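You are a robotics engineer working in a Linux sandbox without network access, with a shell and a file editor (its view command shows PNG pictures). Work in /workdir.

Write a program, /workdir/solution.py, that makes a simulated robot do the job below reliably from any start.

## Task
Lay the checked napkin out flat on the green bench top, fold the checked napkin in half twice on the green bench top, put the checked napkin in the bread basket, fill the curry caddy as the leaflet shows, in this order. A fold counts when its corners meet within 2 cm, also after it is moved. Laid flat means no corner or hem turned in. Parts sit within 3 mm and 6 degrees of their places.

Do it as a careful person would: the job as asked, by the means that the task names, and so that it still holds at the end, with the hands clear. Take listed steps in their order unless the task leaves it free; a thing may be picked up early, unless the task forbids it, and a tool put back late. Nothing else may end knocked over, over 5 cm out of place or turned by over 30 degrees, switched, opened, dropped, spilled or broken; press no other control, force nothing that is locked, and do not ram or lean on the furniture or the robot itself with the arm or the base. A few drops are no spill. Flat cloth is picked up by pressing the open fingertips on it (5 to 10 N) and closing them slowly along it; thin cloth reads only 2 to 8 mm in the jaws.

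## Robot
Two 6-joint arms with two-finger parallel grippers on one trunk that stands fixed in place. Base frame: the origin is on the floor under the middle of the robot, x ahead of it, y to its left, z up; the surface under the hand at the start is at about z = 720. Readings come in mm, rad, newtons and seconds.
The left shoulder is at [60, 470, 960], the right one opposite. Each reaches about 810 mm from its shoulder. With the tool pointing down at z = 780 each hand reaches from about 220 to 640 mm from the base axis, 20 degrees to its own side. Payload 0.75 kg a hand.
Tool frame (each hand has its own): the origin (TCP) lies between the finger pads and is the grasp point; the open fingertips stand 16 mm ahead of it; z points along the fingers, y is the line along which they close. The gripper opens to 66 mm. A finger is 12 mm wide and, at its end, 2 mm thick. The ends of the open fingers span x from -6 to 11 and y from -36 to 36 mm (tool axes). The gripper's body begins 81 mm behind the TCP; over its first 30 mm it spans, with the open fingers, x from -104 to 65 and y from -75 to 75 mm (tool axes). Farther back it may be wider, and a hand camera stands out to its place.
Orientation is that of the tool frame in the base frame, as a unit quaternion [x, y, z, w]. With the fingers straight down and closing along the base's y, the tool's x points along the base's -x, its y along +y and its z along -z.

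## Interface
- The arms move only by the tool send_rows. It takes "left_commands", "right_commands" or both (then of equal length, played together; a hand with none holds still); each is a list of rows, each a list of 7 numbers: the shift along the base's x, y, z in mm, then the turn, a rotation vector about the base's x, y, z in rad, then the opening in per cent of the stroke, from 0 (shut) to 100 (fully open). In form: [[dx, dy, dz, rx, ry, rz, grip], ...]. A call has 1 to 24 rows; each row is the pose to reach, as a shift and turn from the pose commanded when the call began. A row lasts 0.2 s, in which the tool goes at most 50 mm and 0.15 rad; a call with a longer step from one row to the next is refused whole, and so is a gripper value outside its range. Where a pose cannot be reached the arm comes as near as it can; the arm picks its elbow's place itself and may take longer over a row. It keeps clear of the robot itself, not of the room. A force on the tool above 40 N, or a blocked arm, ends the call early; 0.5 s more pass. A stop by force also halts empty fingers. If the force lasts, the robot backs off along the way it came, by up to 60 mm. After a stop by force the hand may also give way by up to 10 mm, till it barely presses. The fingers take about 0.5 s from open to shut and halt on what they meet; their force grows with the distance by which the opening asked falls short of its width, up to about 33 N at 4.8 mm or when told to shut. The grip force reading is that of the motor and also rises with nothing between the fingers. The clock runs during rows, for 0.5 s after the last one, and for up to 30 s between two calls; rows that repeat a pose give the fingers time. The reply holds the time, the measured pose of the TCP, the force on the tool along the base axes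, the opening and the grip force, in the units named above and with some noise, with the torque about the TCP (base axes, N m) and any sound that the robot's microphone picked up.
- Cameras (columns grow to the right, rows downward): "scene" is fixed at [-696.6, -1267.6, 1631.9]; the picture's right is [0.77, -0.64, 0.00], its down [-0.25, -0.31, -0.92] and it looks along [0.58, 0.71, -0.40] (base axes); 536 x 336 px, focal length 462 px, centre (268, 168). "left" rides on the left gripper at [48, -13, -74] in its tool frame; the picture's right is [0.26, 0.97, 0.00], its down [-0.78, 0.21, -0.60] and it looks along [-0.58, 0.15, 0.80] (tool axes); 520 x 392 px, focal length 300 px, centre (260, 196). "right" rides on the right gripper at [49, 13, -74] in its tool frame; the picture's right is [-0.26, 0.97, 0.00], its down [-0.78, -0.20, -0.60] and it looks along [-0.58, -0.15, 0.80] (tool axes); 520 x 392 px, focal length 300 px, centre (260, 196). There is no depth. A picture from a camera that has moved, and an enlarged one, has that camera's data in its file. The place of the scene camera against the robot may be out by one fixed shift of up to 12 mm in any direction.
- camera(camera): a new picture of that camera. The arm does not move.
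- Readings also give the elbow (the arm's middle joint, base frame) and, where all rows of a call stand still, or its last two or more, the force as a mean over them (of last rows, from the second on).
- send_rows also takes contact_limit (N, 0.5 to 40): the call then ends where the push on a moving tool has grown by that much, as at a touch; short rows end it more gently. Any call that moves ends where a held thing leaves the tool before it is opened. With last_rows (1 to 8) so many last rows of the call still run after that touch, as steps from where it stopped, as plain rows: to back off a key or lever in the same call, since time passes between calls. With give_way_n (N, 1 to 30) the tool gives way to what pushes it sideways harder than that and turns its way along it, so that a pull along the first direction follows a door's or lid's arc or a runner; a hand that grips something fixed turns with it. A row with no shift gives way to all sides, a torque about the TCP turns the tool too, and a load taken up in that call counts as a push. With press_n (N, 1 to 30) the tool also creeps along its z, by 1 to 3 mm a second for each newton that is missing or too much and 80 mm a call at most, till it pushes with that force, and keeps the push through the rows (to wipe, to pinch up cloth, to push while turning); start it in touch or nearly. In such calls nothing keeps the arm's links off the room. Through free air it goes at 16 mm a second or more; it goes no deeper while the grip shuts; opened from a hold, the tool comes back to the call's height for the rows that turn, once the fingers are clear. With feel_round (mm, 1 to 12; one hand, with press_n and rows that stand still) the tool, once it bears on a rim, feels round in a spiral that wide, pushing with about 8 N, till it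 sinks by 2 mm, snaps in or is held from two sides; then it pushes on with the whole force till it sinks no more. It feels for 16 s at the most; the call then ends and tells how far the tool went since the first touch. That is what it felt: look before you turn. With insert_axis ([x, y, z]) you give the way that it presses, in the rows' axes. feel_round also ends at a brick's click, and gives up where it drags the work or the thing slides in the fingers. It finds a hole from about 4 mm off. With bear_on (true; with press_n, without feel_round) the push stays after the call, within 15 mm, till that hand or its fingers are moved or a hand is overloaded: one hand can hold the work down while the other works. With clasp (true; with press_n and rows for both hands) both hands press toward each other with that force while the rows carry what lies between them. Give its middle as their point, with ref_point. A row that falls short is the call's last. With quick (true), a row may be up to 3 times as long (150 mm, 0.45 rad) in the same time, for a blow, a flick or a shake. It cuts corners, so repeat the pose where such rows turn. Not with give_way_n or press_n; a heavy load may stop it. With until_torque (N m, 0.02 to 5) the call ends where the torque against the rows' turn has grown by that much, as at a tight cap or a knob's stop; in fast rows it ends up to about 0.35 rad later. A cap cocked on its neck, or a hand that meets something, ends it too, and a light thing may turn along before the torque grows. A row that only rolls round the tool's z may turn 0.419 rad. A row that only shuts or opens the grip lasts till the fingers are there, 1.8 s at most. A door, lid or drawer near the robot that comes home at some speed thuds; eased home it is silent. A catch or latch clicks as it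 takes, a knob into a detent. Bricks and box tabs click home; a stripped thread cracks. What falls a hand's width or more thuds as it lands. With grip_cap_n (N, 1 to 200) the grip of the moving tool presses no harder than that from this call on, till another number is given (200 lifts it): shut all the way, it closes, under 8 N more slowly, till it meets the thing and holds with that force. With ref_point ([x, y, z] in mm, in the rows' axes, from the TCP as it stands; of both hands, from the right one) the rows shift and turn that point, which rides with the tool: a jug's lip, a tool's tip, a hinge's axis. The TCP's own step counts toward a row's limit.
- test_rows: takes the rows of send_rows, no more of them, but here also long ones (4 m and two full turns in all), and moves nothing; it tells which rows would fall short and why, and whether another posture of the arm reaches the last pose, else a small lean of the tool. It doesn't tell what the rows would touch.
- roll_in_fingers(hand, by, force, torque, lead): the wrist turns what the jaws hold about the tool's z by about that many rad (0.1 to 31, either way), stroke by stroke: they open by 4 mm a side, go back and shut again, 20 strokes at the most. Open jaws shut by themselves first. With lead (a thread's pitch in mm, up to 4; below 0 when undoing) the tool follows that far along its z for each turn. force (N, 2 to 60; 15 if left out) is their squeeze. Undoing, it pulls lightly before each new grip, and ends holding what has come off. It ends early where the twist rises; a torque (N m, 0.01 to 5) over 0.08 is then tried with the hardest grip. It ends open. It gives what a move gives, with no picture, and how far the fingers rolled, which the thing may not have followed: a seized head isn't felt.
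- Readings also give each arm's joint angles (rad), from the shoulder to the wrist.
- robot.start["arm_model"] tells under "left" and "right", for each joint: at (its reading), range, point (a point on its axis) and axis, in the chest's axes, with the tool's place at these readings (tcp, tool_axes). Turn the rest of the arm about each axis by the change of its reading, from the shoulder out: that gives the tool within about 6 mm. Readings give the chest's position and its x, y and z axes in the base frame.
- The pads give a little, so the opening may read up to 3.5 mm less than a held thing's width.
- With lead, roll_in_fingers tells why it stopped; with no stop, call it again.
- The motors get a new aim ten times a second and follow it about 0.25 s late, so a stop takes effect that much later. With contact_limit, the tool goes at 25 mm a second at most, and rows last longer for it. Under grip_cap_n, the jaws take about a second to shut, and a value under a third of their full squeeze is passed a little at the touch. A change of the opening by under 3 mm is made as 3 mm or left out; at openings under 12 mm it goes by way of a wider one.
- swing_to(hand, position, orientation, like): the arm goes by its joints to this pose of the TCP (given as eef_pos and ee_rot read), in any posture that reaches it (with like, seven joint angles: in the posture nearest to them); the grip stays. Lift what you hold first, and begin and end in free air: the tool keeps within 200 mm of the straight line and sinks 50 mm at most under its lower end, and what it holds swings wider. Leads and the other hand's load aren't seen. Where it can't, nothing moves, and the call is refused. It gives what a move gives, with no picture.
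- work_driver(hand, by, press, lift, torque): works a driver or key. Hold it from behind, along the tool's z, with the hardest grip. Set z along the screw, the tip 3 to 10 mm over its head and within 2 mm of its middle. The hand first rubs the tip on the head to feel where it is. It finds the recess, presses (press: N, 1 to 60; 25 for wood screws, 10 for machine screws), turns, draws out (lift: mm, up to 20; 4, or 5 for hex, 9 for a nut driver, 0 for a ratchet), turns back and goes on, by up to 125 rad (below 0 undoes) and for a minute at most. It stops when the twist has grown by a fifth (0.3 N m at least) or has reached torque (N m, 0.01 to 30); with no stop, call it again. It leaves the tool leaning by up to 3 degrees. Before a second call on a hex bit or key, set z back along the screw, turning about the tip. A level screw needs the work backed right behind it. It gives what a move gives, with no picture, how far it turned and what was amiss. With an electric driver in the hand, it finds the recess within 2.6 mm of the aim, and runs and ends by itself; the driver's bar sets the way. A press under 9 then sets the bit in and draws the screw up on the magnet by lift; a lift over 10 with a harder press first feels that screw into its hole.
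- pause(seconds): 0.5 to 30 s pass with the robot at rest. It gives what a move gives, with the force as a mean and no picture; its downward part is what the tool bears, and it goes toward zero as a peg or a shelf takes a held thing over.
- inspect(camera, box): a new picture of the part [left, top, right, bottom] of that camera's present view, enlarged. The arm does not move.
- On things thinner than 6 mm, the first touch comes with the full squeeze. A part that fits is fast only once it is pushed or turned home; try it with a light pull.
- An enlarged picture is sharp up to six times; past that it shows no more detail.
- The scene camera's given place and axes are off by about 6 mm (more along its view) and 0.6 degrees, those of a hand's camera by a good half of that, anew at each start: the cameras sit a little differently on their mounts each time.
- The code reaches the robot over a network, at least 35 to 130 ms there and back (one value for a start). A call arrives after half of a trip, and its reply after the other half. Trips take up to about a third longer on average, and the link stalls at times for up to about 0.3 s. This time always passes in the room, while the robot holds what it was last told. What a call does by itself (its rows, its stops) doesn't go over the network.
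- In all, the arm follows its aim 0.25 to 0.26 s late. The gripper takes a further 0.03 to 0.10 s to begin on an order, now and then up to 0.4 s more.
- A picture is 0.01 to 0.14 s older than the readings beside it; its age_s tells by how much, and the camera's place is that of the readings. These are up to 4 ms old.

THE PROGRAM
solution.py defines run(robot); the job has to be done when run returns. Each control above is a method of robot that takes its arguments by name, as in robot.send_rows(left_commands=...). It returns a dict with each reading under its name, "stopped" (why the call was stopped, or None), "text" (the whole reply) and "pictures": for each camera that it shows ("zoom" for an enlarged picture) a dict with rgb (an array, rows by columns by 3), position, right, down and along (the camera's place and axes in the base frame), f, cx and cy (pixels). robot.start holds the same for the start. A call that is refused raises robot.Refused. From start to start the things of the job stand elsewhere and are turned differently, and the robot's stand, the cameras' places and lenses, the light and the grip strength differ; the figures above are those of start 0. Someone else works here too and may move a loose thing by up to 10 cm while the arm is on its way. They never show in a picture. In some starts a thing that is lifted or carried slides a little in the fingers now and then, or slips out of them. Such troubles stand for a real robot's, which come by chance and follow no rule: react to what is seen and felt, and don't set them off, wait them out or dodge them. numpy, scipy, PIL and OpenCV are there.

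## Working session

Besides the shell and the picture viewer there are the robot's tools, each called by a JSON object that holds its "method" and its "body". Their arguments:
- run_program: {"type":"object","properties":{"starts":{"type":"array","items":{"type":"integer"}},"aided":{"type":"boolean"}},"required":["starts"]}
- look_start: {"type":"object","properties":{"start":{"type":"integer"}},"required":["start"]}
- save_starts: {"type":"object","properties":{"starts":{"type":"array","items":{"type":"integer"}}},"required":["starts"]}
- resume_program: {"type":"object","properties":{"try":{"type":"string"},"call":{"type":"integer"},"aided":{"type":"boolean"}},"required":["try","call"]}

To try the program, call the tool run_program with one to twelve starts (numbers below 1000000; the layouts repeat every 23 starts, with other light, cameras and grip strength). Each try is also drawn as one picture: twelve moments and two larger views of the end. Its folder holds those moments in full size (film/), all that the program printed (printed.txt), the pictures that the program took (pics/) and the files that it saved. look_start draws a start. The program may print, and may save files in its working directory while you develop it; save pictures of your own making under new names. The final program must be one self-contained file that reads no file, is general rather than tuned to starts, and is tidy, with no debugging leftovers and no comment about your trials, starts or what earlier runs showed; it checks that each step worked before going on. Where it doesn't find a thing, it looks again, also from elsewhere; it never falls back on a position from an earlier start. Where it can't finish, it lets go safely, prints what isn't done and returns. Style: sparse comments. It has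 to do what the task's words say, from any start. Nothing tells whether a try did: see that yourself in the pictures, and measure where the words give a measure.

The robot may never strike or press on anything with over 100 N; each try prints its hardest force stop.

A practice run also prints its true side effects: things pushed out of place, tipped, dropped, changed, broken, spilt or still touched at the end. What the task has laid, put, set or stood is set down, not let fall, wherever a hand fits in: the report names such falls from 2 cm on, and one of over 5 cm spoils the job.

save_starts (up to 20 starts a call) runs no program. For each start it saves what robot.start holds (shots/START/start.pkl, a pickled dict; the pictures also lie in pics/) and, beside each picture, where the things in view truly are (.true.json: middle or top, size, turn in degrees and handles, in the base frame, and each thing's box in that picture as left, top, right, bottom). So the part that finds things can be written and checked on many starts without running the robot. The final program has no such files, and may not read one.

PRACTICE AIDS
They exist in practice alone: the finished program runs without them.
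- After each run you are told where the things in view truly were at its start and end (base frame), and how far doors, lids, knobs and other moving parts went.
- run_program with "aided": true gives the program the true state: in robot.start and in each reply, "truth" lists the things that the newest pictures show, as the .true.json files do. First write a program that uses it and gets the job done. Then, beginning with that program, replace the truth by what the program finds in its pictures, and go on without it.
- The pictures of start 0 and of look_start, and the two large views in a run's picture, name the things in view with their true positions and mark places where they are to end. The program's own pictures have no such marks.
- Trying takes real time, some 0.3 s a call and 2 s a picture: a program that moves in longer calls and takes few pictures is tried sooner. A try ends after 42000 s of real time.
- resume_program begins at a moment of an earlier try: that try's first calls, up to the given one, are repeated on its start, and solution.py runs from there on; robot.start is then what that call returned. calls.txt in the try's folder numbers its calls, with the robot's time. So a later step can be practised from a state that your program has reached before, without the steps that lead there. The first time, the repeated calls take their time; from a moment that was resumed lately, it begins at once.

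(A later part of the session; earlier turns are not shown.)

View /workdir/view/a.png

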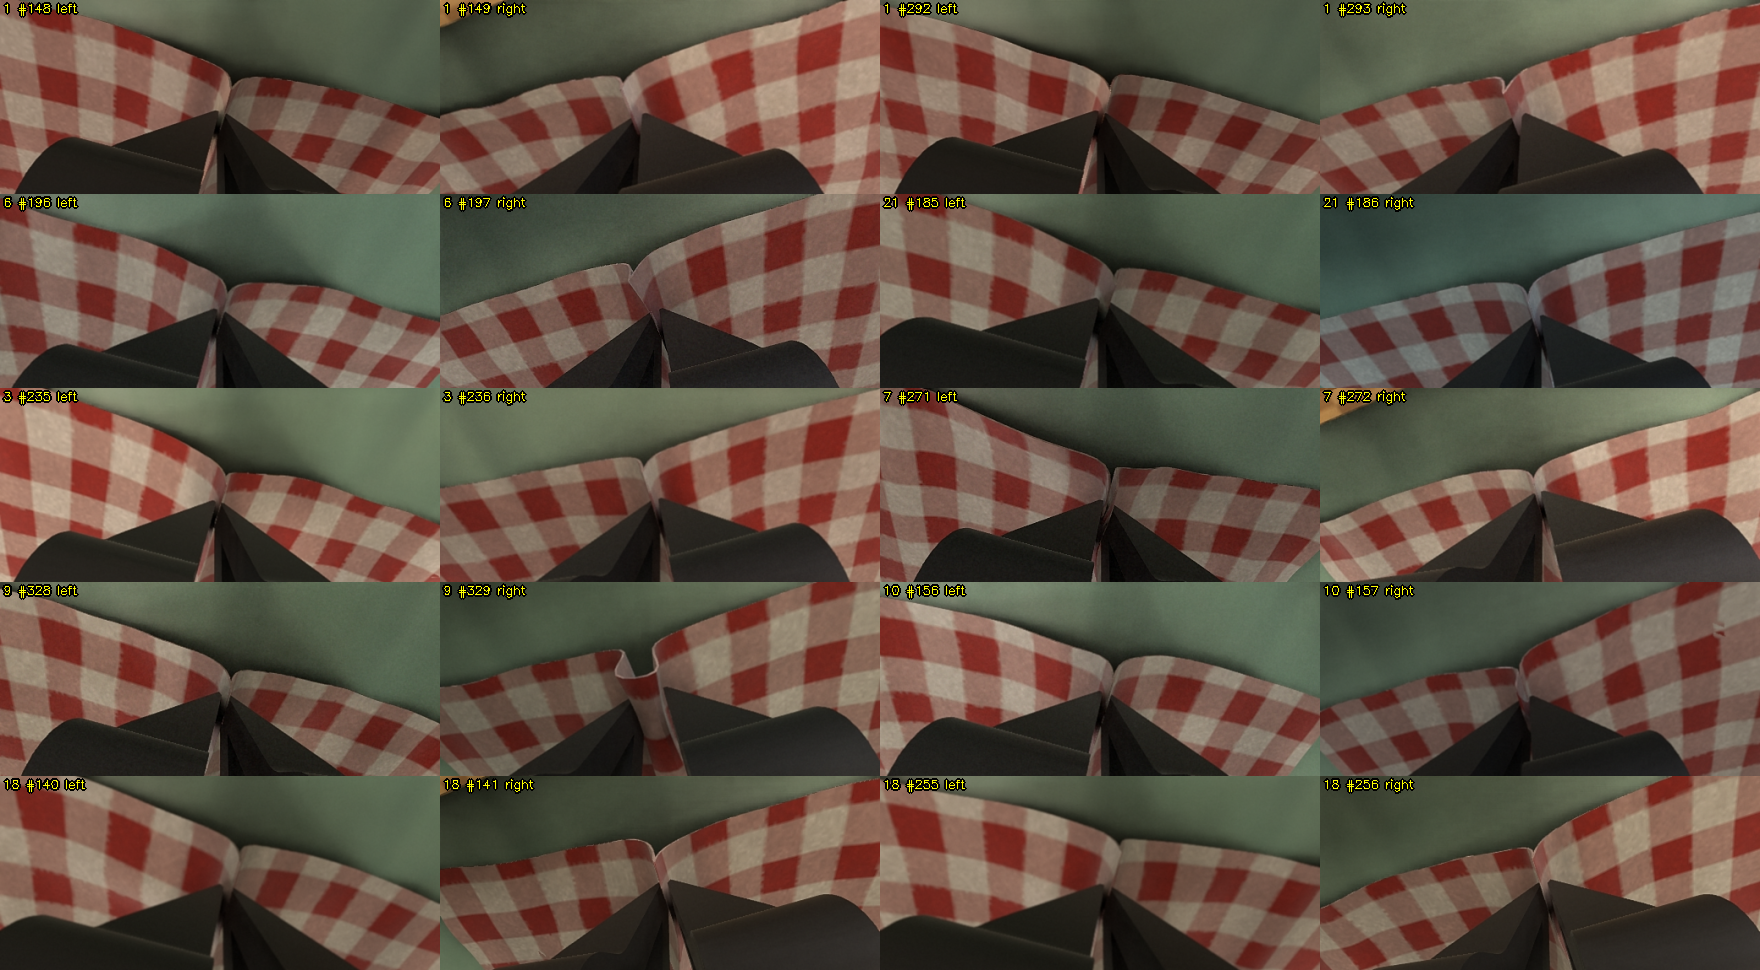

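```bash
cd /workdir; wc -l src/*.py; cat src/h_napkin.py
```

```text
  133 src/a_geom.py
  370 src/b_view.py
  235 src/c_rig.py
  148 src/core0.py
  121 src/d_bench.py
  137 src/e_cloth.py
  224 src/f_parts.py
   75 src/g_basket.py
  477 src/h_napkin.py
   45 src/z_main.py
 1965 total


# ---------------------------------------------------------------- holding the napkin

WIDE, NARROW = 288.0, 110.0
LEANS = sorted(np.arange(-0.3, 0.56, 0.05), key=abs)
# a row each: how far the press is taken back, the rise and the opening
PINCHING = ((0, 0, 49), (0, 0, 38), (0, 0, 27), (0.6, 0, 27), (1, 5, 27), (1, 11, 27), (1, 11, 14), (1, 11, 0))
SCOOP_TILT = -0.72
# a row each: how far the lower finger is past the edge, its height and the opening
SCOOPING = ((6, 1.5, 46), (1, 1.5, 40), (-4, 1.5, 33), (-9, 1.5, 26), (-13, 1.5, 20), (-16, 1.5, 14), (-16, 1.5, 14), (-18, 5, 0), (-18, 5, 0))
# a row each: how far the hands are short of their goal, their height and their tilt
SPREAD_FLING = ((55, 337, 0), (123, 304, -0.2), (242, 289, -0.4), (242, 349, -0.4), (181, 284, -0.3), (198, 150, -0.1),
                (75, 114, 0.25), (65, 62, 0.4))
SPREAD_LANDING = ((28, 34, 0.6), (40, 12, 0.54), (0, 6, 0))
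FOLD_FLING = ((31, 189, -0.15), (158, 173, -0.3), (151, 186, -0.3), (139, 58, -0.25), (71, 88, -0.25), (60, 56, -0.25))
FOLD_LANDING = ((45, 44, -0.3), (20, 26, -0.35), (0, 12, -0.4))
# lifted again till only the hems touch, with the fingers in line with the cloth, the layers even out
EVEN_LANDING = ((125, 130, -0.6), (125, 134, -0.9), (88, 94, -0.9), (52, 58, -0.85), (22, 32, -0.7), (0, 14, -0.55))


class Slipped(Exception):
    """The cloth is not in the jaws of the hold given."""


def side_by_side(middle, facing, gap):
    return {h: (middle - SIDE[h] * perp(heading(facing)) * gap / 2, facing) for h in HANDS}


def between(left, right):
    """The middle, facing and gap of a pair of points."""
    return (left + right) / 2, angle(-perp(left - right)), norm(left - right)


def handy(h, tip, r, spare=0.0):
    """Whether a pose is in reach without turning the wrist over, with the hand's body off the bench."""
    return (can_reach(h, tip, r, spare) and abs(joints_at(h, tip, r)[3]) < 1.6
            and hand_balls(h, tip, r)[:9, 2].min() > BENCH + 42)


class Hold:
    """One hand or both, set to pinch at their spots (xy, facing) and from then on moved as one.

    The jaws close along `facing`. Tilt swings the tips that way, lean swings them toward the other hand,
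    and a hand that is `turned` has its camera on the inner side."""

    def __init__(self, rig, spots, turned=()):
        self.rig, self.spots, self.turned = rig, spots, turned
        self.hands = list(spots)
        self.floor = {h: 0.0 for h in spots}
        self.leans = self.leans_for(spots)
        first, last = spots[self.hands[0]], spots[self.hands[-1]]
        self.middle, self.facing, self.gap = between(first[0], last[0]) if len(spots) == 2 else (*first, 0.0)

    def pose(self, h, xy, facing, height, lean, tilt=0.0):
        inward = SIDE[h] * math.pi / 2
        r = rz(facing) @ ry(-tilt) @ tool(inward + math.pi * (h in self.turned), lean, inward)
        return above(xy, height + self.floor[h] + 7 * abs(math.sin(lean))), r

    def leans_for(self, *places):
        """The least leans at which the hands reach their spots at all these places and stay clear of each other."""
        def fits(h, lean):
            return all(handy(h, *self.pose(h, *spots[h], z, lean), 0.05) for spots in places for z in (0, 70))

        leans = {h: next((a for a in LEANS if fits(h, a)), None) for h in self.hands}
        if None in leans.values():
            return None
        while len(leans) == 2 and hands_apart(*[self.pose(h, *places[0][h], 0, leans[h]) for h in HANDS]) < 20:
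            free = [h for h in HANDS if leans[h] < 0.53 - 0.1 * (h in self.turned) and fits(h, leans[h] + 0.05)]
            if not free:
                return None
            leans[min(free, key=leans.get)] += 0.05
        return leans

    def poses(self, middle, height, facing=0.0, tilt=0.0):
        """The hands' poses at a stop, tilted or leant otherwise where they would not reach it."""
        changes = sorted(itertools.product(np.arange(-0.9, 0.81, 0.05), np.arange(0, 0.6, 0.1)),
                         key=lambda c: abs(c[0] - tilt) + 2 * c[1])
        spots, out = side_by_side(middle, facing, self.gap), {}
        for h, lean in self.leans.items():
            poses = (self.pose(h, *spots[h], height, lean + more, a) for a, more in [(tilt, 0)] + changes)
            out[h] = next((p for p in poses if handy(h, *p, 0.03)), self.pose(h, *spots[h], height, lean))
        return out

    def holding(self):
        return [h for h in self.hands if self.rig.opening(h) > 0.7]

    def check(self):
        if self.holding() != self.hands:
            raise Slipped(self)

    def carry(self, *stops, **options):
        """Goes through stops of (middle, height, facing, tilt)."""
        poses = [self.poses(*stop) for stop in stops]
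        self.middle, _, self.facing = (*stops[-1], 0.0)[:3]
        self.rig.move({h: [p[h] for p in poses] for h in self.hands}, **options)
        self.check()

    def span(self):
        return norm(self.rig.pose("left")[0] - self.rig.pose("right")[0])

    def stretch(self, stop, most):
        """Draws the hands apart till the cloth between them is taut."""
        self.gap += 8
        self.carry(stop)
        if self.span() > self.gap - 6 and self.gap < most:
            self.gap = most
            self.carry(stop, step=5, contact_limit=5)
        self.gap = self.span()

    def touch_down(self, force, cloth=None, opening=PINCH):
        """Presses the fingertips on their spots; on a smooth cloth they aim by its checks."""
        rig, spots = self.rig, dict(self.spots)
        if not self.leans:
            raise Failed("the napkin is out of reach")

        def at(h, height, apart=0.0):
            xy, facing = spots[h]
            return (*self.pose(h, xy + unit(xy - self.middle) * apart, facing, height, self.leans[h]), opening)

        ready = {h: at(h, 110, 45) if can_reach(h, *at(h, 110, 45)[:2]) else at(h, 90) for h in spots}
        ready.update({h: HOME[h] for h in HANDS if h not in spots})
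        if not rig.swing(ready):
            rig.home()
            rig.swing(ready)
        rig.move({h: [at(h, 60), at(h, 35)] for h in spots})
        if cloth:
            spots = {h: (xy + cloth.weave_shift(rig.look(h), xy, facing), facing) for h, (xy, facing) in spots.items()}
            rig.move({h: [at(h, 26)] for h in spots})
        rig.move({h: [at(h, z) for z in (17, 8, 4)] for h in spots})
        rig.press(self.hands, force)
        for h in spots:
            self.floor[h] = np.clip(rig.pose(h)[0][2] - at(h, 2)[0][2], -7, 7)

    def pinch(self, cloth=None, force=12):
        """Draws up a ridge between the fingertips. They shut on it off the bench, so that no more cloth is crushed in."""
        self.touch_down(force, cloth)
        if not self.rig.ease(self.hands, PINCHING, grip_cap_n=200):
            self.rig.set_grip({h: 0 for h in self.hands})
        self.rig.lift(self.hands, 25)
        self.check()

    def scoop(self):
        """Takes a folded edge from beyond it: one finger slides under the fold as the other comes down on it."""
        (h, (edge, facing)), = self.spots.items()
        self.leans = {h: 0.0}

        def at(past, height, opening):
            xy = edge + heading(facing) * (past - opening / 2 * math.cos(SCOOP_TILT))
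            return (*self.pose(h, xy, facing, height - opening / 2 * math.sin(SCOOP_TILT), self.leans[h], SCOOP_TILT), opening)

        self.rig.swing({h: at(40, 100, 46), "left": HOME["left"]})
        self.rig.move({h: [at(25, 35, 46), at(16, 12, 46), at(12, 3, 46)]}, step=25)
        self.rig.move({h: [at(*row) for row in SCOOPING]}, grip_cap_n=200)
        self.check()

    def fling(self, end, facing, way, path, landing):
        """Swings the hanging cloth out and comes down while it trails, so that its free end cannot fold under."""
        stops = [(end - way * heading(facing) * d, z, facing, way * tilt) for d, z, tilt in path + landing]
        self.carry(stops[0], step=24)
        self.rig.robot.pause(seconds=1.5)
        poses = [self.poses(*stop) for stop in stops[1:len(path)]]
        self.rig.follow({h: [(*p[h], 0) for p in poses] for h in self.hands}, quick=True)
        self.check()
        self.carry(*stops[len(path):], step=19)

    def iron(self, way):
        """Opens the hands on the cloth, which lays the ridge out; with `way` the finger behind stays where it is."""
        steps = ((7, 14), (14.5, 26), (22, 38), (30, 50), (36, 56), (42, 56))
        self.rig.press(self.hands, 10)
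        self.rig.send({h: [[way * d, 0, 0, 0, 0, 0, w * 100 / STROKE] for d, w in steps] for h in self.hands})
        self.rig.lift(self.hands, 100)

    def topple(self):
        """Opens the jaws a little and tips the ridge over ahead as they leave."""
        self.rig.set_grip({h: 22 for h in self.hands})
        away = self.poses(self.middle + 12 * heading(self.facing), 36, self.facing, -0.3), self.poses(self.middle, 105, self.facing)
        self.rig.move({h: [p[h] for p in away] for h in self.hands}, step=22)

    def slide(self, middle, facing):
        """Presses two fingertips or two shut hands on the cloth and draws it to a new place."""
        stops = [side_by_side(self.middle + (middle - self.middle) * t, self.facing + (facing - self.facing) * t,
                              self.gap * (1 + 0.025 * t)) for t in np.linspace(0.1, 1, 10)]
        self.leans = self.leans_for(self.spots, stops[-1])
        opening = 0 if self.gap else PINCH
        self.touch_down(9, opening=opening)
        self.rig.send({h: [[*(s[h][0] - self.spots[h][0]), 0, 0, 0, s[h][1] - self.facing, opening * 100 / STROKE] for s in stops]
                       for h in self.hands})
        self.rig.lift(self.hands, 100)


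# ---------------------------------------------------------------- the napkin's part of the job

PATIENCE = 1800.0
# a stop each: how far the hand is past the basket's middle, its height and its tilt
STOWING = ((-150, 48, -0.55), (-90, 48, -0.55), (20, 42, -0.5), (86, 38, -0.25), (70, 16, -0.2))


class Napkin:
    def __init__(self, rig, bench, parts, basket):
        self.rig, self.bench, self.parts, self.basket = rig, bench, parts, basket
        self.work = bench.work
        self.chance = np.random.default_rng(0)
        self.steps_done = 0
        self.laid_toward, self.widest, self.stalled = 0, 0.0, 0
        self.fold_facing = QUARTER_PLACE[2]

    def look(self):
        """Sees the napkin from above, from more than one place if a finger hides part of it."""
        rig, bench = self.rig, self.bench
        rig.rise(HANDS, 100)
        rig.part()
        views, cloth = [], None
        for shift in ((0, 0), (0, 200), (0, -150), (-120, 0)):
            aim = self.work + shift if cloth is None or not cloth.found else cloth.middle + 0.6 * (cloth.hidden - cloth.middle)
            aim = np.clip(aim, self.work - (120, 200), self.work + (120, 220))
            goals = {"left": viewpoint("left", aim, 560, (1.6, 1.3), 0.85), "right": HOME["right"]}
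            if not rig.swing(goals):
                rig.swing(goals, quick=False)
            whole = rig.look("left")
            bench.note(whole)
            views += [rig.look("left", [70, 65, 410, 321]), whole]
            cloth = Cloth(views, bench)
            if cloth.found and cloth.hidden is None:
                break
        if not cloth.found:
            raise Failed("the napkin was not found")
        bench.cloth = cloth
        return cloth

    def drop(self):
        """Lowers whatever cloth the hands still hold and lets it go."""
        rig = self.rig
        holding = [h for h in HANDS if rig.grip[h] < 10 and rig.opening(h) > 0.7]
        if holding:
            rig.move({h: [(above(p, 12 if box_distance(p[:2], self.bench.basket, BASKET / 2) > 30 else 42), r)]
                      for h in holding for p, r in [rig.pose(h)]}, step=30)
        rig.set_grip({h: max(rig.grip[h], 45) for h in HANDS})

    def has_room(self, hold):
        """Whether the hands reach their spots and stay off the walls, the leaflet and the basket's rim."""
        bench = self.bench
        return bool(hold.leans) and all(
            bench.headroom(h, *hold.pose(h, xy, facing, 0, hold.leans[h])) > 8
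            and abs(box_distance(xy + np.outer((-36, 0, 36), heading(facing)), bench.basket, BASKET_WALL)).min() > 18
            for h, (xy, facing) in hold.spots.items())

    def one_hand(self, spots, facings):
        """A hold for one hand at the first of these spots where there is room."""
        for xy, facing in zip(spots[:60], facings):
            for h in sorted(HANDS, key=lambda h: norm(shoulder(h)[:2] - xy)):
                hold = Hold(self.rig, {h: (xy, wrap(facing, math.pi))})
                if self.has_room(hold):
                    return hold
        return None

    def middle_hold(self, cloth, toward):
        deep = np.minimum(cloth.depth, 50)[cloth.mask] - 0.1 * np.linalg.norm(cloth.points - toward, axis=1)
        hold = self.one_hand(cloth.points[np.argsort(-deep)[::25]], itertools.cycle((0, 0.7, -0.7)))
        if not hold:
            raise Failed("the napkin is out of reach")
        return hold

    # ------------------------------------------------------------ making room

    def in_the_way(self, cloth):
        parts = self.bench.parts
        return [k for k in LOOSE if k in parts and (self.bench.to_work(parts[k]) < 65 or cloth.distance(parts[k]) < 45)]

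    def pull(self, cloth, goal):
        """Draws the napkin along the bench by its middle."""
        hold = self.middle_hold(cloth, goal)
        hold.pinch()
        hold.carry((hold.middle + goal - cloth.middle, 35, hold.facing), step=25)
        self.drop()

    def make_room(self, cloth):
        """Clears the work place of pots and lids, first drawing the napkin off any that it touches or hides."""
        parts = self.bench.parts
        for turn in range(5):
            missing = [k for k in LOOSE if k not in parts]
            touching = [parts[k] for k in LOOSE if k in parts and cloth.distance(parts[k]) < 33]
            if (missing or touching) and turn < 2:
                away = unit(cloth.middle - np.mean(touching, 0)) if touching else vec(0.4, -0.9)
                self.pull(cloth, np.clip(cloth.middle + 90 * away, self.work - 60, self.work + 60))
            elif self.in_the_way(cloth):
                self.rig.home(["right"])
                for key in self.in_the_way(cloth):
                    self.parts.move_aside(key)
            else:
                break
            cloth = self.look()
        return cloth

    # ------------------------------------------------------------ laying it flat

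    def hem_hold(self, cloth, whim, widest):
        """A hold to lift the napkin by, far apart on one hem with little cloth outside it, and that hem's side."""
        edge, inward, flat, hem = cloth.holds()
        spot = edge + HEM_INSET * inward
        i, j = [k.ravel() for k in np.indices((len(edge),) * 2)]
        line = spot[i] - spot[j]
        gap = np.linalg.norm(line, axis=1)
        keep = (gap > 115) & (gap < widest) & (line[:, 1] > -0.4 * gap)
        i, j, gap, ahead = i[keep], j[keep], gap[keep], line[keep, ::-1] * vec(1, -1) / gap[keep, None]
        square = [(inward[k] * ahead).sum(1) for k in (i, j)]
        keep = (square[0] * square[1] > 0) & (np.minimum(abs(square[0]), abs(square[1])) > 0.45)
        i, j, gap, ahead, out = i[keep], j[keep], gap[keep], ahead[keep], -np.sign(square[0][keep])
        points = cloth.points[::1 + len(cloth.points) // 250]
        outside = ((points @ ahead.T - (spot[i] * ahead).sum(1)) * out > HEM_INSET + 6).mean(0)
        worth = (0.3 + hem + 0.2 * flat) * np.exp(whim * np.cos(np.arctan2(*inward.T) + self.chance.uniform(0, 7)))
        score = gap ** 1.5 * np.sqrt(worth[i] * worth[j] * abs(square[0] * square[1])[keep]) * (1 - 3 * outside)
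        # the edge that hung lowest is the likeliest to be a true hem
        score *= 1 - 0.7 * (ahead[:, 0] * out * self.laid_toward > 0.7)
        failed = set()
        for k in np.argsort(-score):
            spots = {h: (spot[n], angle(-inward[n] * out[k])) for h, n in zip(HANDS, (i[k], j[k]))}
            tried = [("left", i[k], out[k]), ("right", j[k], out[k]), (i[k] // 3, j[k] // 3)]
            if score[k] < 0 or len(failed) > 400:
                break
            if failed.intersection(tried):
                continue
            alone = [t for t in tried[:2] if not self.has_room(Hold(self.rig, {t[0]: spots[t[0]]}))]
            hold = None if alone else Hold(self.rig, spots)
            if hold and self.has_room(hold):
                return hold, out[k]
            failed.update(alone or tried[2:])
        return None

    def end_hold(self, cloth):
        """A hold for one hand at a part of the napkin that stands out, and that part's side."""
        edge, inward, _, hem = cloth.holds()
        order = np.argsort(-np.linalg.norm(edge - cloth.middle, axis=1) - 40 * hem - self.chance.uniform(0, 40, len(edge)))
        hold = self.one_hand((edge + HEM_INSET * inward)[order], np.arctan2(*inward[order].T[::-1]))
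        hold = hold or self.middle_hold(cloth, self.work)
        return hold, math.copysign(1, (hold.middle - cloth.middle) @ heading(hold.facing))

    def laying_place(self, hold, way):
        """Where the hands end when they draw the napkin ahead (way 1) or toward the robot, and where it first hangs."""
        x = max(self.work[0] + 96, 500) if way > 0 else self.work[0] - 90
        y = self.work[1] if len(hold.hands) == 2 else -80 * SIDE[hold.hands[0]]
        return vec(x, y), vec(np.clip(x, 330, 420), y)

    def hang(self, hold, way):
        place = self.laying_place(hold, way)[1]
        hold.carry(*[(hold.middle + (place - hold.middle) * t, z, hold.facing * (1 - t))
                     for t, z in ((0.12, 85), (0.35, 150), (0.7, 240), (0.9, 300), (1, 335))], step=36)
        if len(hold.hands) == 2:
            hold.stretch((place, 335), 330)

    def lay(self, hold, way):
        end, place = self.laying_place(hold, way)
        hold.leans = hold.leans_for(side_by_side(end + vec(42, 0) if way > 0 else place, 0.0, hold.gap)) or hold.leans
        hold.fling(end, 0.0, way, SPREAD_FLING, SPREAD_LANDING)
        hold.iron(way)
        self.laid_toward = way

    def unfold(self, cloth):
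        """Spreads the napkin once more; the longer that has not helped, the more the hold is varied."""
        self.stalled = 0 if cloth.area > self.widest + 0.05 else self.stalled + 1
        self.widest = max(self.widest, cloth.area)
        doubled = self.widest < 0.65
        if cloth.area < self.widest - 0.25:
            self.widest, self.stalled = cloth.area, 0
        widest = self.chance.uniform(140, 220) if doubled and self.stalled == 2 else 330
        plan = None if doubled and self.stalled > 3 else self.hem_hold(cloth, min(0.15 * self.stalled, 0.5), widest)
        if not plan:
            plan, self.widest = self.end_hold(cloth), 0.0
        plan[0].pinch(cloth if cloth.area > 0.85 else None)
        self.hang(*plan)
        self.lay(*plan)

    def save(self, hold):
        """After a slip, lays out what still hangs from one hand rather than letting it sink in a heap."""
        rig = self.rig
        for h in hold.holding():
            tip = rig.pose(h)[0]
            if tip[2] > BENCH + 140 and not hold.turned:
                other = HANDS[1 - HANDS.index(h)]
                rig.part()
                rig.swing({other: HOME[other]}, quick=False)
                hold.hands, hold.leans = [h], {h: hold.leans[h]}
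                hold.middle, hold.gap = rig.pose(h)[0][:2], 0.0
                with contextlib.suppress(Slipped):
                    hold.carry((hold.middle, 335, hold.facing))
                    self.lay(hold, -1)
        self.drop()

    # ------------------------------------------------------------ folding and stowing

    def first_fold(self, cloth):
        """Lifts the middle line, so that the halves hang together, and lays them down with their fold ahead."""
        start, facing = cloth.corners().mean(0), wrap(cloth.turn(), math.pi / 2)
        hold = Hold(self.rig, side_by_side(start, facing, WIDE))
        hold.pinch(cloth)
        hold.carry((start, 110, facing), (start, 190, facing), step=30)
        hold.stretch((start, 190, facing), WIDE + 12)
        hold.fling(vec(500, self.work[1]), 0.0, 1, FOLD_FLING, FOLD_LANDING)
        hold.topple()

    def second_fold(self, cloth):
        """Folds it across in the same way, toward the basket, after sliding it to where both hands can work."""
        start, across = cloth.corners().mean(0), wrap(cloth.turn() + math.pi / 2, math.pi)
        facing = across - math.pi / 2
        hold = Hold(self.rig, side_by_side(start, facing, NARROW), ["left"])
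        if not hold.leans or max(hold.leans.values()) > 0.42:
            Hold(self.rig, side_by_side(start, across, 230)).slide(HALF_PLACE[:2], HALF_PLACE[2])
            return
        hold.pinch(cloth, 14)
        end, turn = QUARTER_PLACE[:2], QUARTER_PLACE[2]
        self.fold_facing = turn
        hold.carry((start, 110, facing), (start, 180, facing), step=24)
        hold.carry(*[(start + (end - start) * t, 190, facing + (turn - facing) * t) for t in (0.25, 0.5, 0.75)], step=24, turn=0.09)
        hold.fling(end, turn, 1, FOLD_FLING, EVEN_LANDING)
        hold.topple()

    def slide_folded(self, start, goal, turn):
        Hold(self.rig, {"left": (start, -turn / 2)}).slide(goal, turn / 2)

    def stow(self, cloth):
        """Slides the folded napkin square before the basket, takes it by its second fold and draws it over the rim."""
        self.basket.stand(cloth, self.bench.right_end + 185, -265)
        centre, turn = self.bench.basket[:2], wrap(self.bench.basket[2], math.pi / 2) - math.pi / 2
        self.fold_facing += wrap(cloth.turn() - self.fold_facing, math.pi / 2)
        start, facing, ahead = cloth.corners().mean(0), self.fold_facing, heading(turn)
        before = centre - ahead * max(345, 50 - centre[1])
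        if abs(turn - facing) > 0.15 or norm(start - before) > 22:
            self.slide_folded(start, before, turn - facing)
            self.fold_facing = turn
            return False
        hold = Hold(self.rig, {"right": (start + cloth.reach(start, heading(facing)) * heading(facing), facing)})
        hold.scoop()
        hold.carry((hold.middle + 15 * ahead, 30, turn, -0.6), *[(centre + d * ahead, z, turn, tilt) for d, z, tilt in STOWING], step=16)
        hold.topple()
        return True

    def is_stowed(self):
        basket = self.basket.find()
        cloth = Cloth([self.rig.look("right")], self.bench, height=9.0)
        return (cloth.found and cloth.is_folded(NAPKIN / 2)
                and box_distance(cloth.outline, basket, BASKET / 2).max() < 3)

    def next_step(self):
        """Looks how the napkin lies and goes on from there; a spoilt fold is laid out flat again."""
        cloth = self.look()
        if not self.steps_done and (not self.laid_toward or self.in_the_way(cloth)):
            self.basket.make_room(cloth)
            cloth = self.make_room(cloth)
        if cloth.is_flat():
            self.steps_done, self.widest = 1, 0.0
            self.first_fold(cloth)
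        elif self.steps_done and cloth.is_folded(NAPKIN):
            self.steps_done = 2
            self.second_fold(cloth)
        elif self.steps_done > 1 and cloth.is_folded(NAPKIN / 2):
            self.steps_done = 3
            self.steps_done += self.stow(cloth) and self.is_stowed()
        else:
            self.steps_done = 0
            self.unfold(cloth)

    def put_away(self):
        troubles = 0
        while self.steps_done < 4:
            if self.rig.time() > PATIENCE + 100 * self.steps_done:
                raise Failed("the napkin would not lie as it should")
            try:
                self.next_step()
            except Slipped as slip:
                self.save(*slip.args)
            except (Failed, self.rig.robot.Refused):
                troubles += 1
                if troubles > 4:
                    raise
                self.rig.let_go()
                self.steps_done = 0
        self.bench.cloth = None
```

```bash
cd /workdir; cat src/z_main.py exp/t18.py exp/trace.py build.sh
```

```text
# ---------------------------------------------------------------- the job

# fingertips and attitude of each hand for the first look round
SURVEY = ((((300, 450, 1085), 0, -0.35), ((300, -220, 1085), 0.5, -0.15)),
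          (((400, 480, 1005), 0.9, -0.3), ((335, 25, 1065), 1.2, 0.45)),
          (((300, 330, 1045), -0.5, -0.25), ((280, -40, 965), 0.6, 0.1)),
          (((280, 440, 1135), -0.2, -0.2), ((276, -138, 1195), 1.73, 0.2, 0.06)),
          (((275, 190, 1190), -0.09, 0.31, -1.93), ((350, -300, 1085), 0.9, -0.3)),
          (((388, 75, 1230), 1.24, 0.92, -1.62), ((330, -330, 985), 0.2, -0.3)))


def survey(rig):
    """Looks over the bench with both hands and fits the arms to the pictures."""
    views = [rig.look(h) for h in HANDS]
    for shift in ((0, 0, 0), (30, 50, -40), (20, -50, -60)):
        for stop in SURVEY:
            rig.swing({h: (vec(*s[0]) + shift, tool(*s[1:]), STROKE) for h, s in zip(HANDS, stop)})
            views += [rig.look(h) for h in HANDS]
        parts, basket = calibrate(rig.arms, views)
        if basket is not None and all(("ring", c) in parts for c in COLOURS):
            return Bench(views, parts, basket)
    raise Failed("the basket or the caddy was not found")


STEPS = ("laying the napkin flat", "the first fold", "the second fold", "putting the napkin in the basket", "filling the caddy")


def run(robot):
    rig, napkin = Rig(robot), None
    try:
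        bench = survey(rig)
        parts = Parts(rig, bench)
        napkin = Napkin(rig, bench, parts, Basket(rig, bench))
        napkin.put_away()
        rig.home(["right"])
        parts.fill_caddy()
        print("The job is done.")
    except Exception as trouble:
        print("Stopped: %s. Not done: %s." % (trouble, ", ".join(STEPS[napkin.steps_done if napkin else 0:])))
        with contextlib.suppress(robot.Refused):
            rig.let_go()
    with contextlib.suppress(robot.Refused):
        rig.home()
_carry=Hold.carry
def tilts(s): print('     tilts',*['%.2f'%math.asin(G['rig'].pose(h)[1][:2,2]@heading(s.facing)) for h in s.hands])
def carry(s,*stops,**k):
    if len(stops)==len(EVEN_LANDING) and k.get('step')==19:
        snap('flung',['right']); pairs('flung'); _carry(s,*stops[:2],**k); tilts(s); stops=stops[2:]
    if len(stops)==len(STOWING)+1 and k.get('step')==16 and START%2:
        m,f=s.middle,s.facing; a=heading(f)
        _carry(s,(m-40*a,70,f,-.9),(m-110*a,130,f,-1.),step=20); snap('peeled',['right']); pairs('peeled')
        _carry(s,(m-75*a,90,f,-1.),(m-40*a,52,f,-.9),(m-5*a,28,f,-.7),step=20); snap('relaid',['right']); pairs('relaid')
    _carry(s,*stops,**k)
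Hold.carry=carry
traced(Hold,'scoop',lambda s,a,r:(show('scooped',s.hands),snap('scooped',s.hands),pairs('scooped')))
def body(rig):
    G['bench']=bench=survey(rig); spy=G['spy']; print('survey t=%.0f'%spy.t,len(bench.parts),bench.front,bench.work,bench.basket); save_state()
    parts=Parts(rig,bench); nap=Napkin(rig,bench,parts,Basket(rig,bench))
    G['limit']=600
    nap.put_away(); print('STOWED t=%.0f'%spy.t); pairs('end')
    rig.home(['right']); parts.fill_caddy(); rig.home(); print('DONE')

import sys, os, pickle, time
START = int(os.getcwd().split('start')[-1].split('_')[0]) if 'start' in os.getcwd() else -1
class Tee:
    def __init__(s): s.f=open('log.txt','w')
    def write(s,x): s.f.write(x); s.f.flush()
    def flush(s): pass
np.set_printoptions(precision=1,suppress=True,linewidth=250)
STACK=[]
class Spy:
    def __init__(s,robot): s.r=robot; s.start=robot.start; s.Refused=robot.Refused; s.log=[]; s.n=0; s.tag=''; s.truth=robot.start.get('truth'); s.t=robot.start.get('time_s',0); s.T={}; s.fmax=0; s.times=[]; s.t0=time.time()
    def __getattr__(s,name):
        def call(**k):
            if s.t>G.get('limit',1e9): G['limit']=1e9; raise TimeUp
            t0=time.time(); r=getattr(s.r,name)(**k); s.n+=1; s.last=r
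            s.times.append((s.n,name,'.'.join(STACK[-2:]),r.get('time_s',s.t)-s.t,time.time()-t0)); s.t=r.get('time_s',s.t)
            if r.get('truth'): s.truth=r['truth']; s.T.update({t['name']:t for t in s.truth})
            for p in (r.get('pictures') or {}).values():
                p=dict(p); rgb=p.pop('rgb'); p['jpg']=cv2.imencode('.png',np.asarray(rgb,np.uint8))[1]
                p.update(cam=k.get('camera'),truth=r.get('truth'),tag=s.tag or '.'.join(STACK[-2:]),n=s.n,t=s.t); s.log.append(p)
            if name=='send_rows':
                extra=[l[:260] for l in r['text'].split('\n') if l and not l.startswith(('time_s','left_','right_','chest','left joints','right joints','stops so far','head pan'))]
                if extra: print('   ! call',s.n,'t=%.1f'%s.t,'.'.join(STACK[-2:]),extra)
            return r
        return call
G={}
def brief(x):
    if isinstance(x,Cloth): return 'Cloth(%.2f)'%x.area
    if isinstance(x,dict): return '{'+' '.join(f'{brief(k)}:{brief(v)}' for k,v in x.items())+'}'
    if isinstance(x,(tuple,list)): return '('+' '.join(map(brief,x))+')'
    if isinstance(x,(float,np.floating)): return '%.2f'%x
    if isinstance(x,np.ndarray): return str(x) if x.size<5 else 'M'
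    return str(x) if isinstance(x,(str,int,bool,np.bool_,type(None))) else '_'
def traced(cls,name,after=None,quiet=False):
    f=getattr(cls,name)
    def w(self,*a,**k):
        spy=G['spy']; STACK.append(name); n0=spy.n; r='EXC'
        try: r=f(self,*a,**k); return r
        finally:
            if not quiet: print(' '*len(STACK)+f'{name} #{n0}-{spy.n} t={spy.t:.0f}',brief(a)[:150],'->',brief(r)[:200])
            if after: after(self,a,r)
            STACK.pop()
    setattr(cls,name,w)
def napkin_truth(tag=''):
    for t in G['spy'].truth or []:
        if 'own_corners' in t:
            C=np.array(t['own_corners'],float); d=lambda i,j:int(norm(C[i]-C[j]))
            print('NAP',tag,'#%d'%G['spy'].n,(C-vec(0,0,720)).astype(int).tolist(),t['lies_open'],'top',t['top_z']-720,'sides',[d(i,i-3) for i in range(4)],'diag',d(0,2),d(1,3))
def scene(tag,c=None,r=260):
    spy=G['spy']; old,spy.tag=spy.tag,tag
    if 'scene' not in G: G['scene']=spy.start.get('pictures',{}).get('scene') or spy.camera(camera='scene')['pictures']['scene']
    p=G['scene']; X=(vec(400,30,860) if c is None else c)-p['position']; z=X@p['along']; u=p['cx']+p['f']*(X@p['right'])/z; v=p['cy']+p['f']*(X@p['down'])/z; k=p['f']*r/z
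    spy.inspect(camera='scene',box=[int(x) for x in (max(0,u-k*1.33),max(0,v-k),min(536,u+k*1.33),min(336,v+k))]); spy.tag=old; napkin_truth(tag)
def snap(tag,hands=HANDS):
    spy=G['spy']; old,spy.tag=spy.tag,tag
    for h in hands: spy.camera(camera=h)
    spy.tag=old
def show(tag,hands=HANDS):
    g=G['rig']; print('   ',tag,*[f"{h[0]} {g.pose(h)[0]-vec(0,0,720)} F{np.array(g.read.get(h+'_mean force',g.read[h+'_force']))} o{g.opening(h)}" for h in hands])
def part_truth(key):
    for n,t in G['spy'].T.items():
        w=n.split()
        if (w[-1],w[0])==tuple(key): return np.r_[t['centre'][:2],t['centre'][2]-720]
def save_state():
    g=G['rig']; pickle.dump(dict(x={h:g.arms[h].x for h in HANDS},bench=dict(G['bench'].__dict__,cloth=None) if 'bench' in G else None,extra=G.get('extra')),open('state.pkl','wb'))
def load_state(rig,path):
    S=pickle.load(open(path,'rb')); b=Bench.__new__(Bench); b.__dict__=S['bench']
    for h in HANDS: rig.arms[h].x=S['x'][h]
    b.right_end=float(MAP[0,(b.to_wall[0]>0).argmax(),1])
    G['bench']=b; G['extra']=S.get('extra'); return b
def run(robot):
    sys.stdout=Tee(); G['spy']=Spy(robot); G['rig']=rig=Rig(G['spy'])
    try: body(rig)
    except BaseException:
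        import traceback; traceback.print_exc(file=sys.stdout); print('EXCEPTION',file=sys.stderr)
    save_state(); pickle.dump(G['spy'].log,open('log.pkl','wb')); pickle.dump(G['spy'].times,open('times.pkl','wb')); print('END t=%.0f real %.0f'%(G['spy'].t,time.time()-G['spy'].t0))
class TimeUp(BaseException): pass
def true3():
    return np.array([t['own_corners'] for t in G['spy'].T.values() if 'own_corners' in t][0],float)
def aided(): return any('own_corners' in t for t in G['spy'].T.values())
def spread_of():
    if not aided(): return None
    C=true3(); return sorted(int(norm(C[i]-C[j])) for i in range(4) for j in range(i))
def pairs(tag):
    if not aided(): return
    C=true3(); i=min(((0,1),(2,3)),((0,3),(1,2)),key=lambda q:sum(norm(C[a]-C[b]) for a,b in q))
    print('PAIRS',tag,*[f'{(C[a]-vec(0,0,720)).astype(int)} d{(C[b]-C[a]).astype(int)} {norm(C[a]-C[b]):.0f} |' for a,b in i],'D',spread_of())
for n in ('search','pick','move_aside','seat','aim','sits','park','find_caddy','set_down'): traced(Parts,n)
for n in ('find','slide'): traced(Basket,n)
traced(Napkin,'look',lambda s,a,r:(napkin_truth('look'),None if isinstance(r,str) else print('     seen',r.corners().round().astype(int).tolist(),'box',np.linalg.norm(r.sides(),axis=1),'lengths',r.lengths(),'bite %.1f'%r.bite(),'D',spread_of())))
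for n in ('pull','make_room','lay','first_fold','second_fold','stow','drop','save','end_hold','is_stowed'): traced(Napkin,n)
traced(Napkin,'unfold',lambda s,a,r:print('     widest %.2f stalled %d'%(s.widest,s.stalled)),quiet=True)
def up(s,a,r): print('     spots',brief(s.spots),'leans',brief(s.leans),'floor',brief(s.floor)); show('up',s.hands); snap('up',s.hands); napkin_truth('up')
traced(Hold,'pinch',up,quiet=True)
traced(Hold,'stretch',lambda s,a,r:(print('     gap %.0f'%s.gap),scene('hang')),quiet=True)
traced(Rig,'press',lambda s,a,r:(show('touch',a[0]),print('     M',*[G['rig'].read[h+'_moment'] for h in a[0]])),quiet=True)
traced(Cloth,'weave_shift')
traced(Hold,'fling',lambda s,a,r:(show('landed',s.hands),snap('landed',s.hands[-1:]),napkin_truth('landed'),pairs('landed') if len(a[3])<7 else 0),quiet=True)
traced(Hold,'topple',lambda s,a,r:(scene('toppled',vec(420,20,750),190),pairs('toppled')),quiet=True)
traced(Hold,'slide',lambda s,a,r:(print('     leans',brief(s.leans)),show('slid',s.hands)))
traced(Hold,'iron',quiet=True)
_iron=Hold.iron
def iron(s,way):
    if way==0: show('inside',s.hands); snap('inside',s.hands); pairs('inside')
    _iron(s,way)
Hold.iron=iron
MOCK='mock' in os.getcwd()
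#!/bin/bash
# build.sh [exp file]: no argument = final program
cd /workdir
if [ -z "$1" ]; then cat src/[a-z]_*.py > solution.py; else cat src/[a-z]_*.py exp/trace.py exp/$1.py > solution.py; fi
python3 -m py_compile solution.py && wc -l solution.py
```

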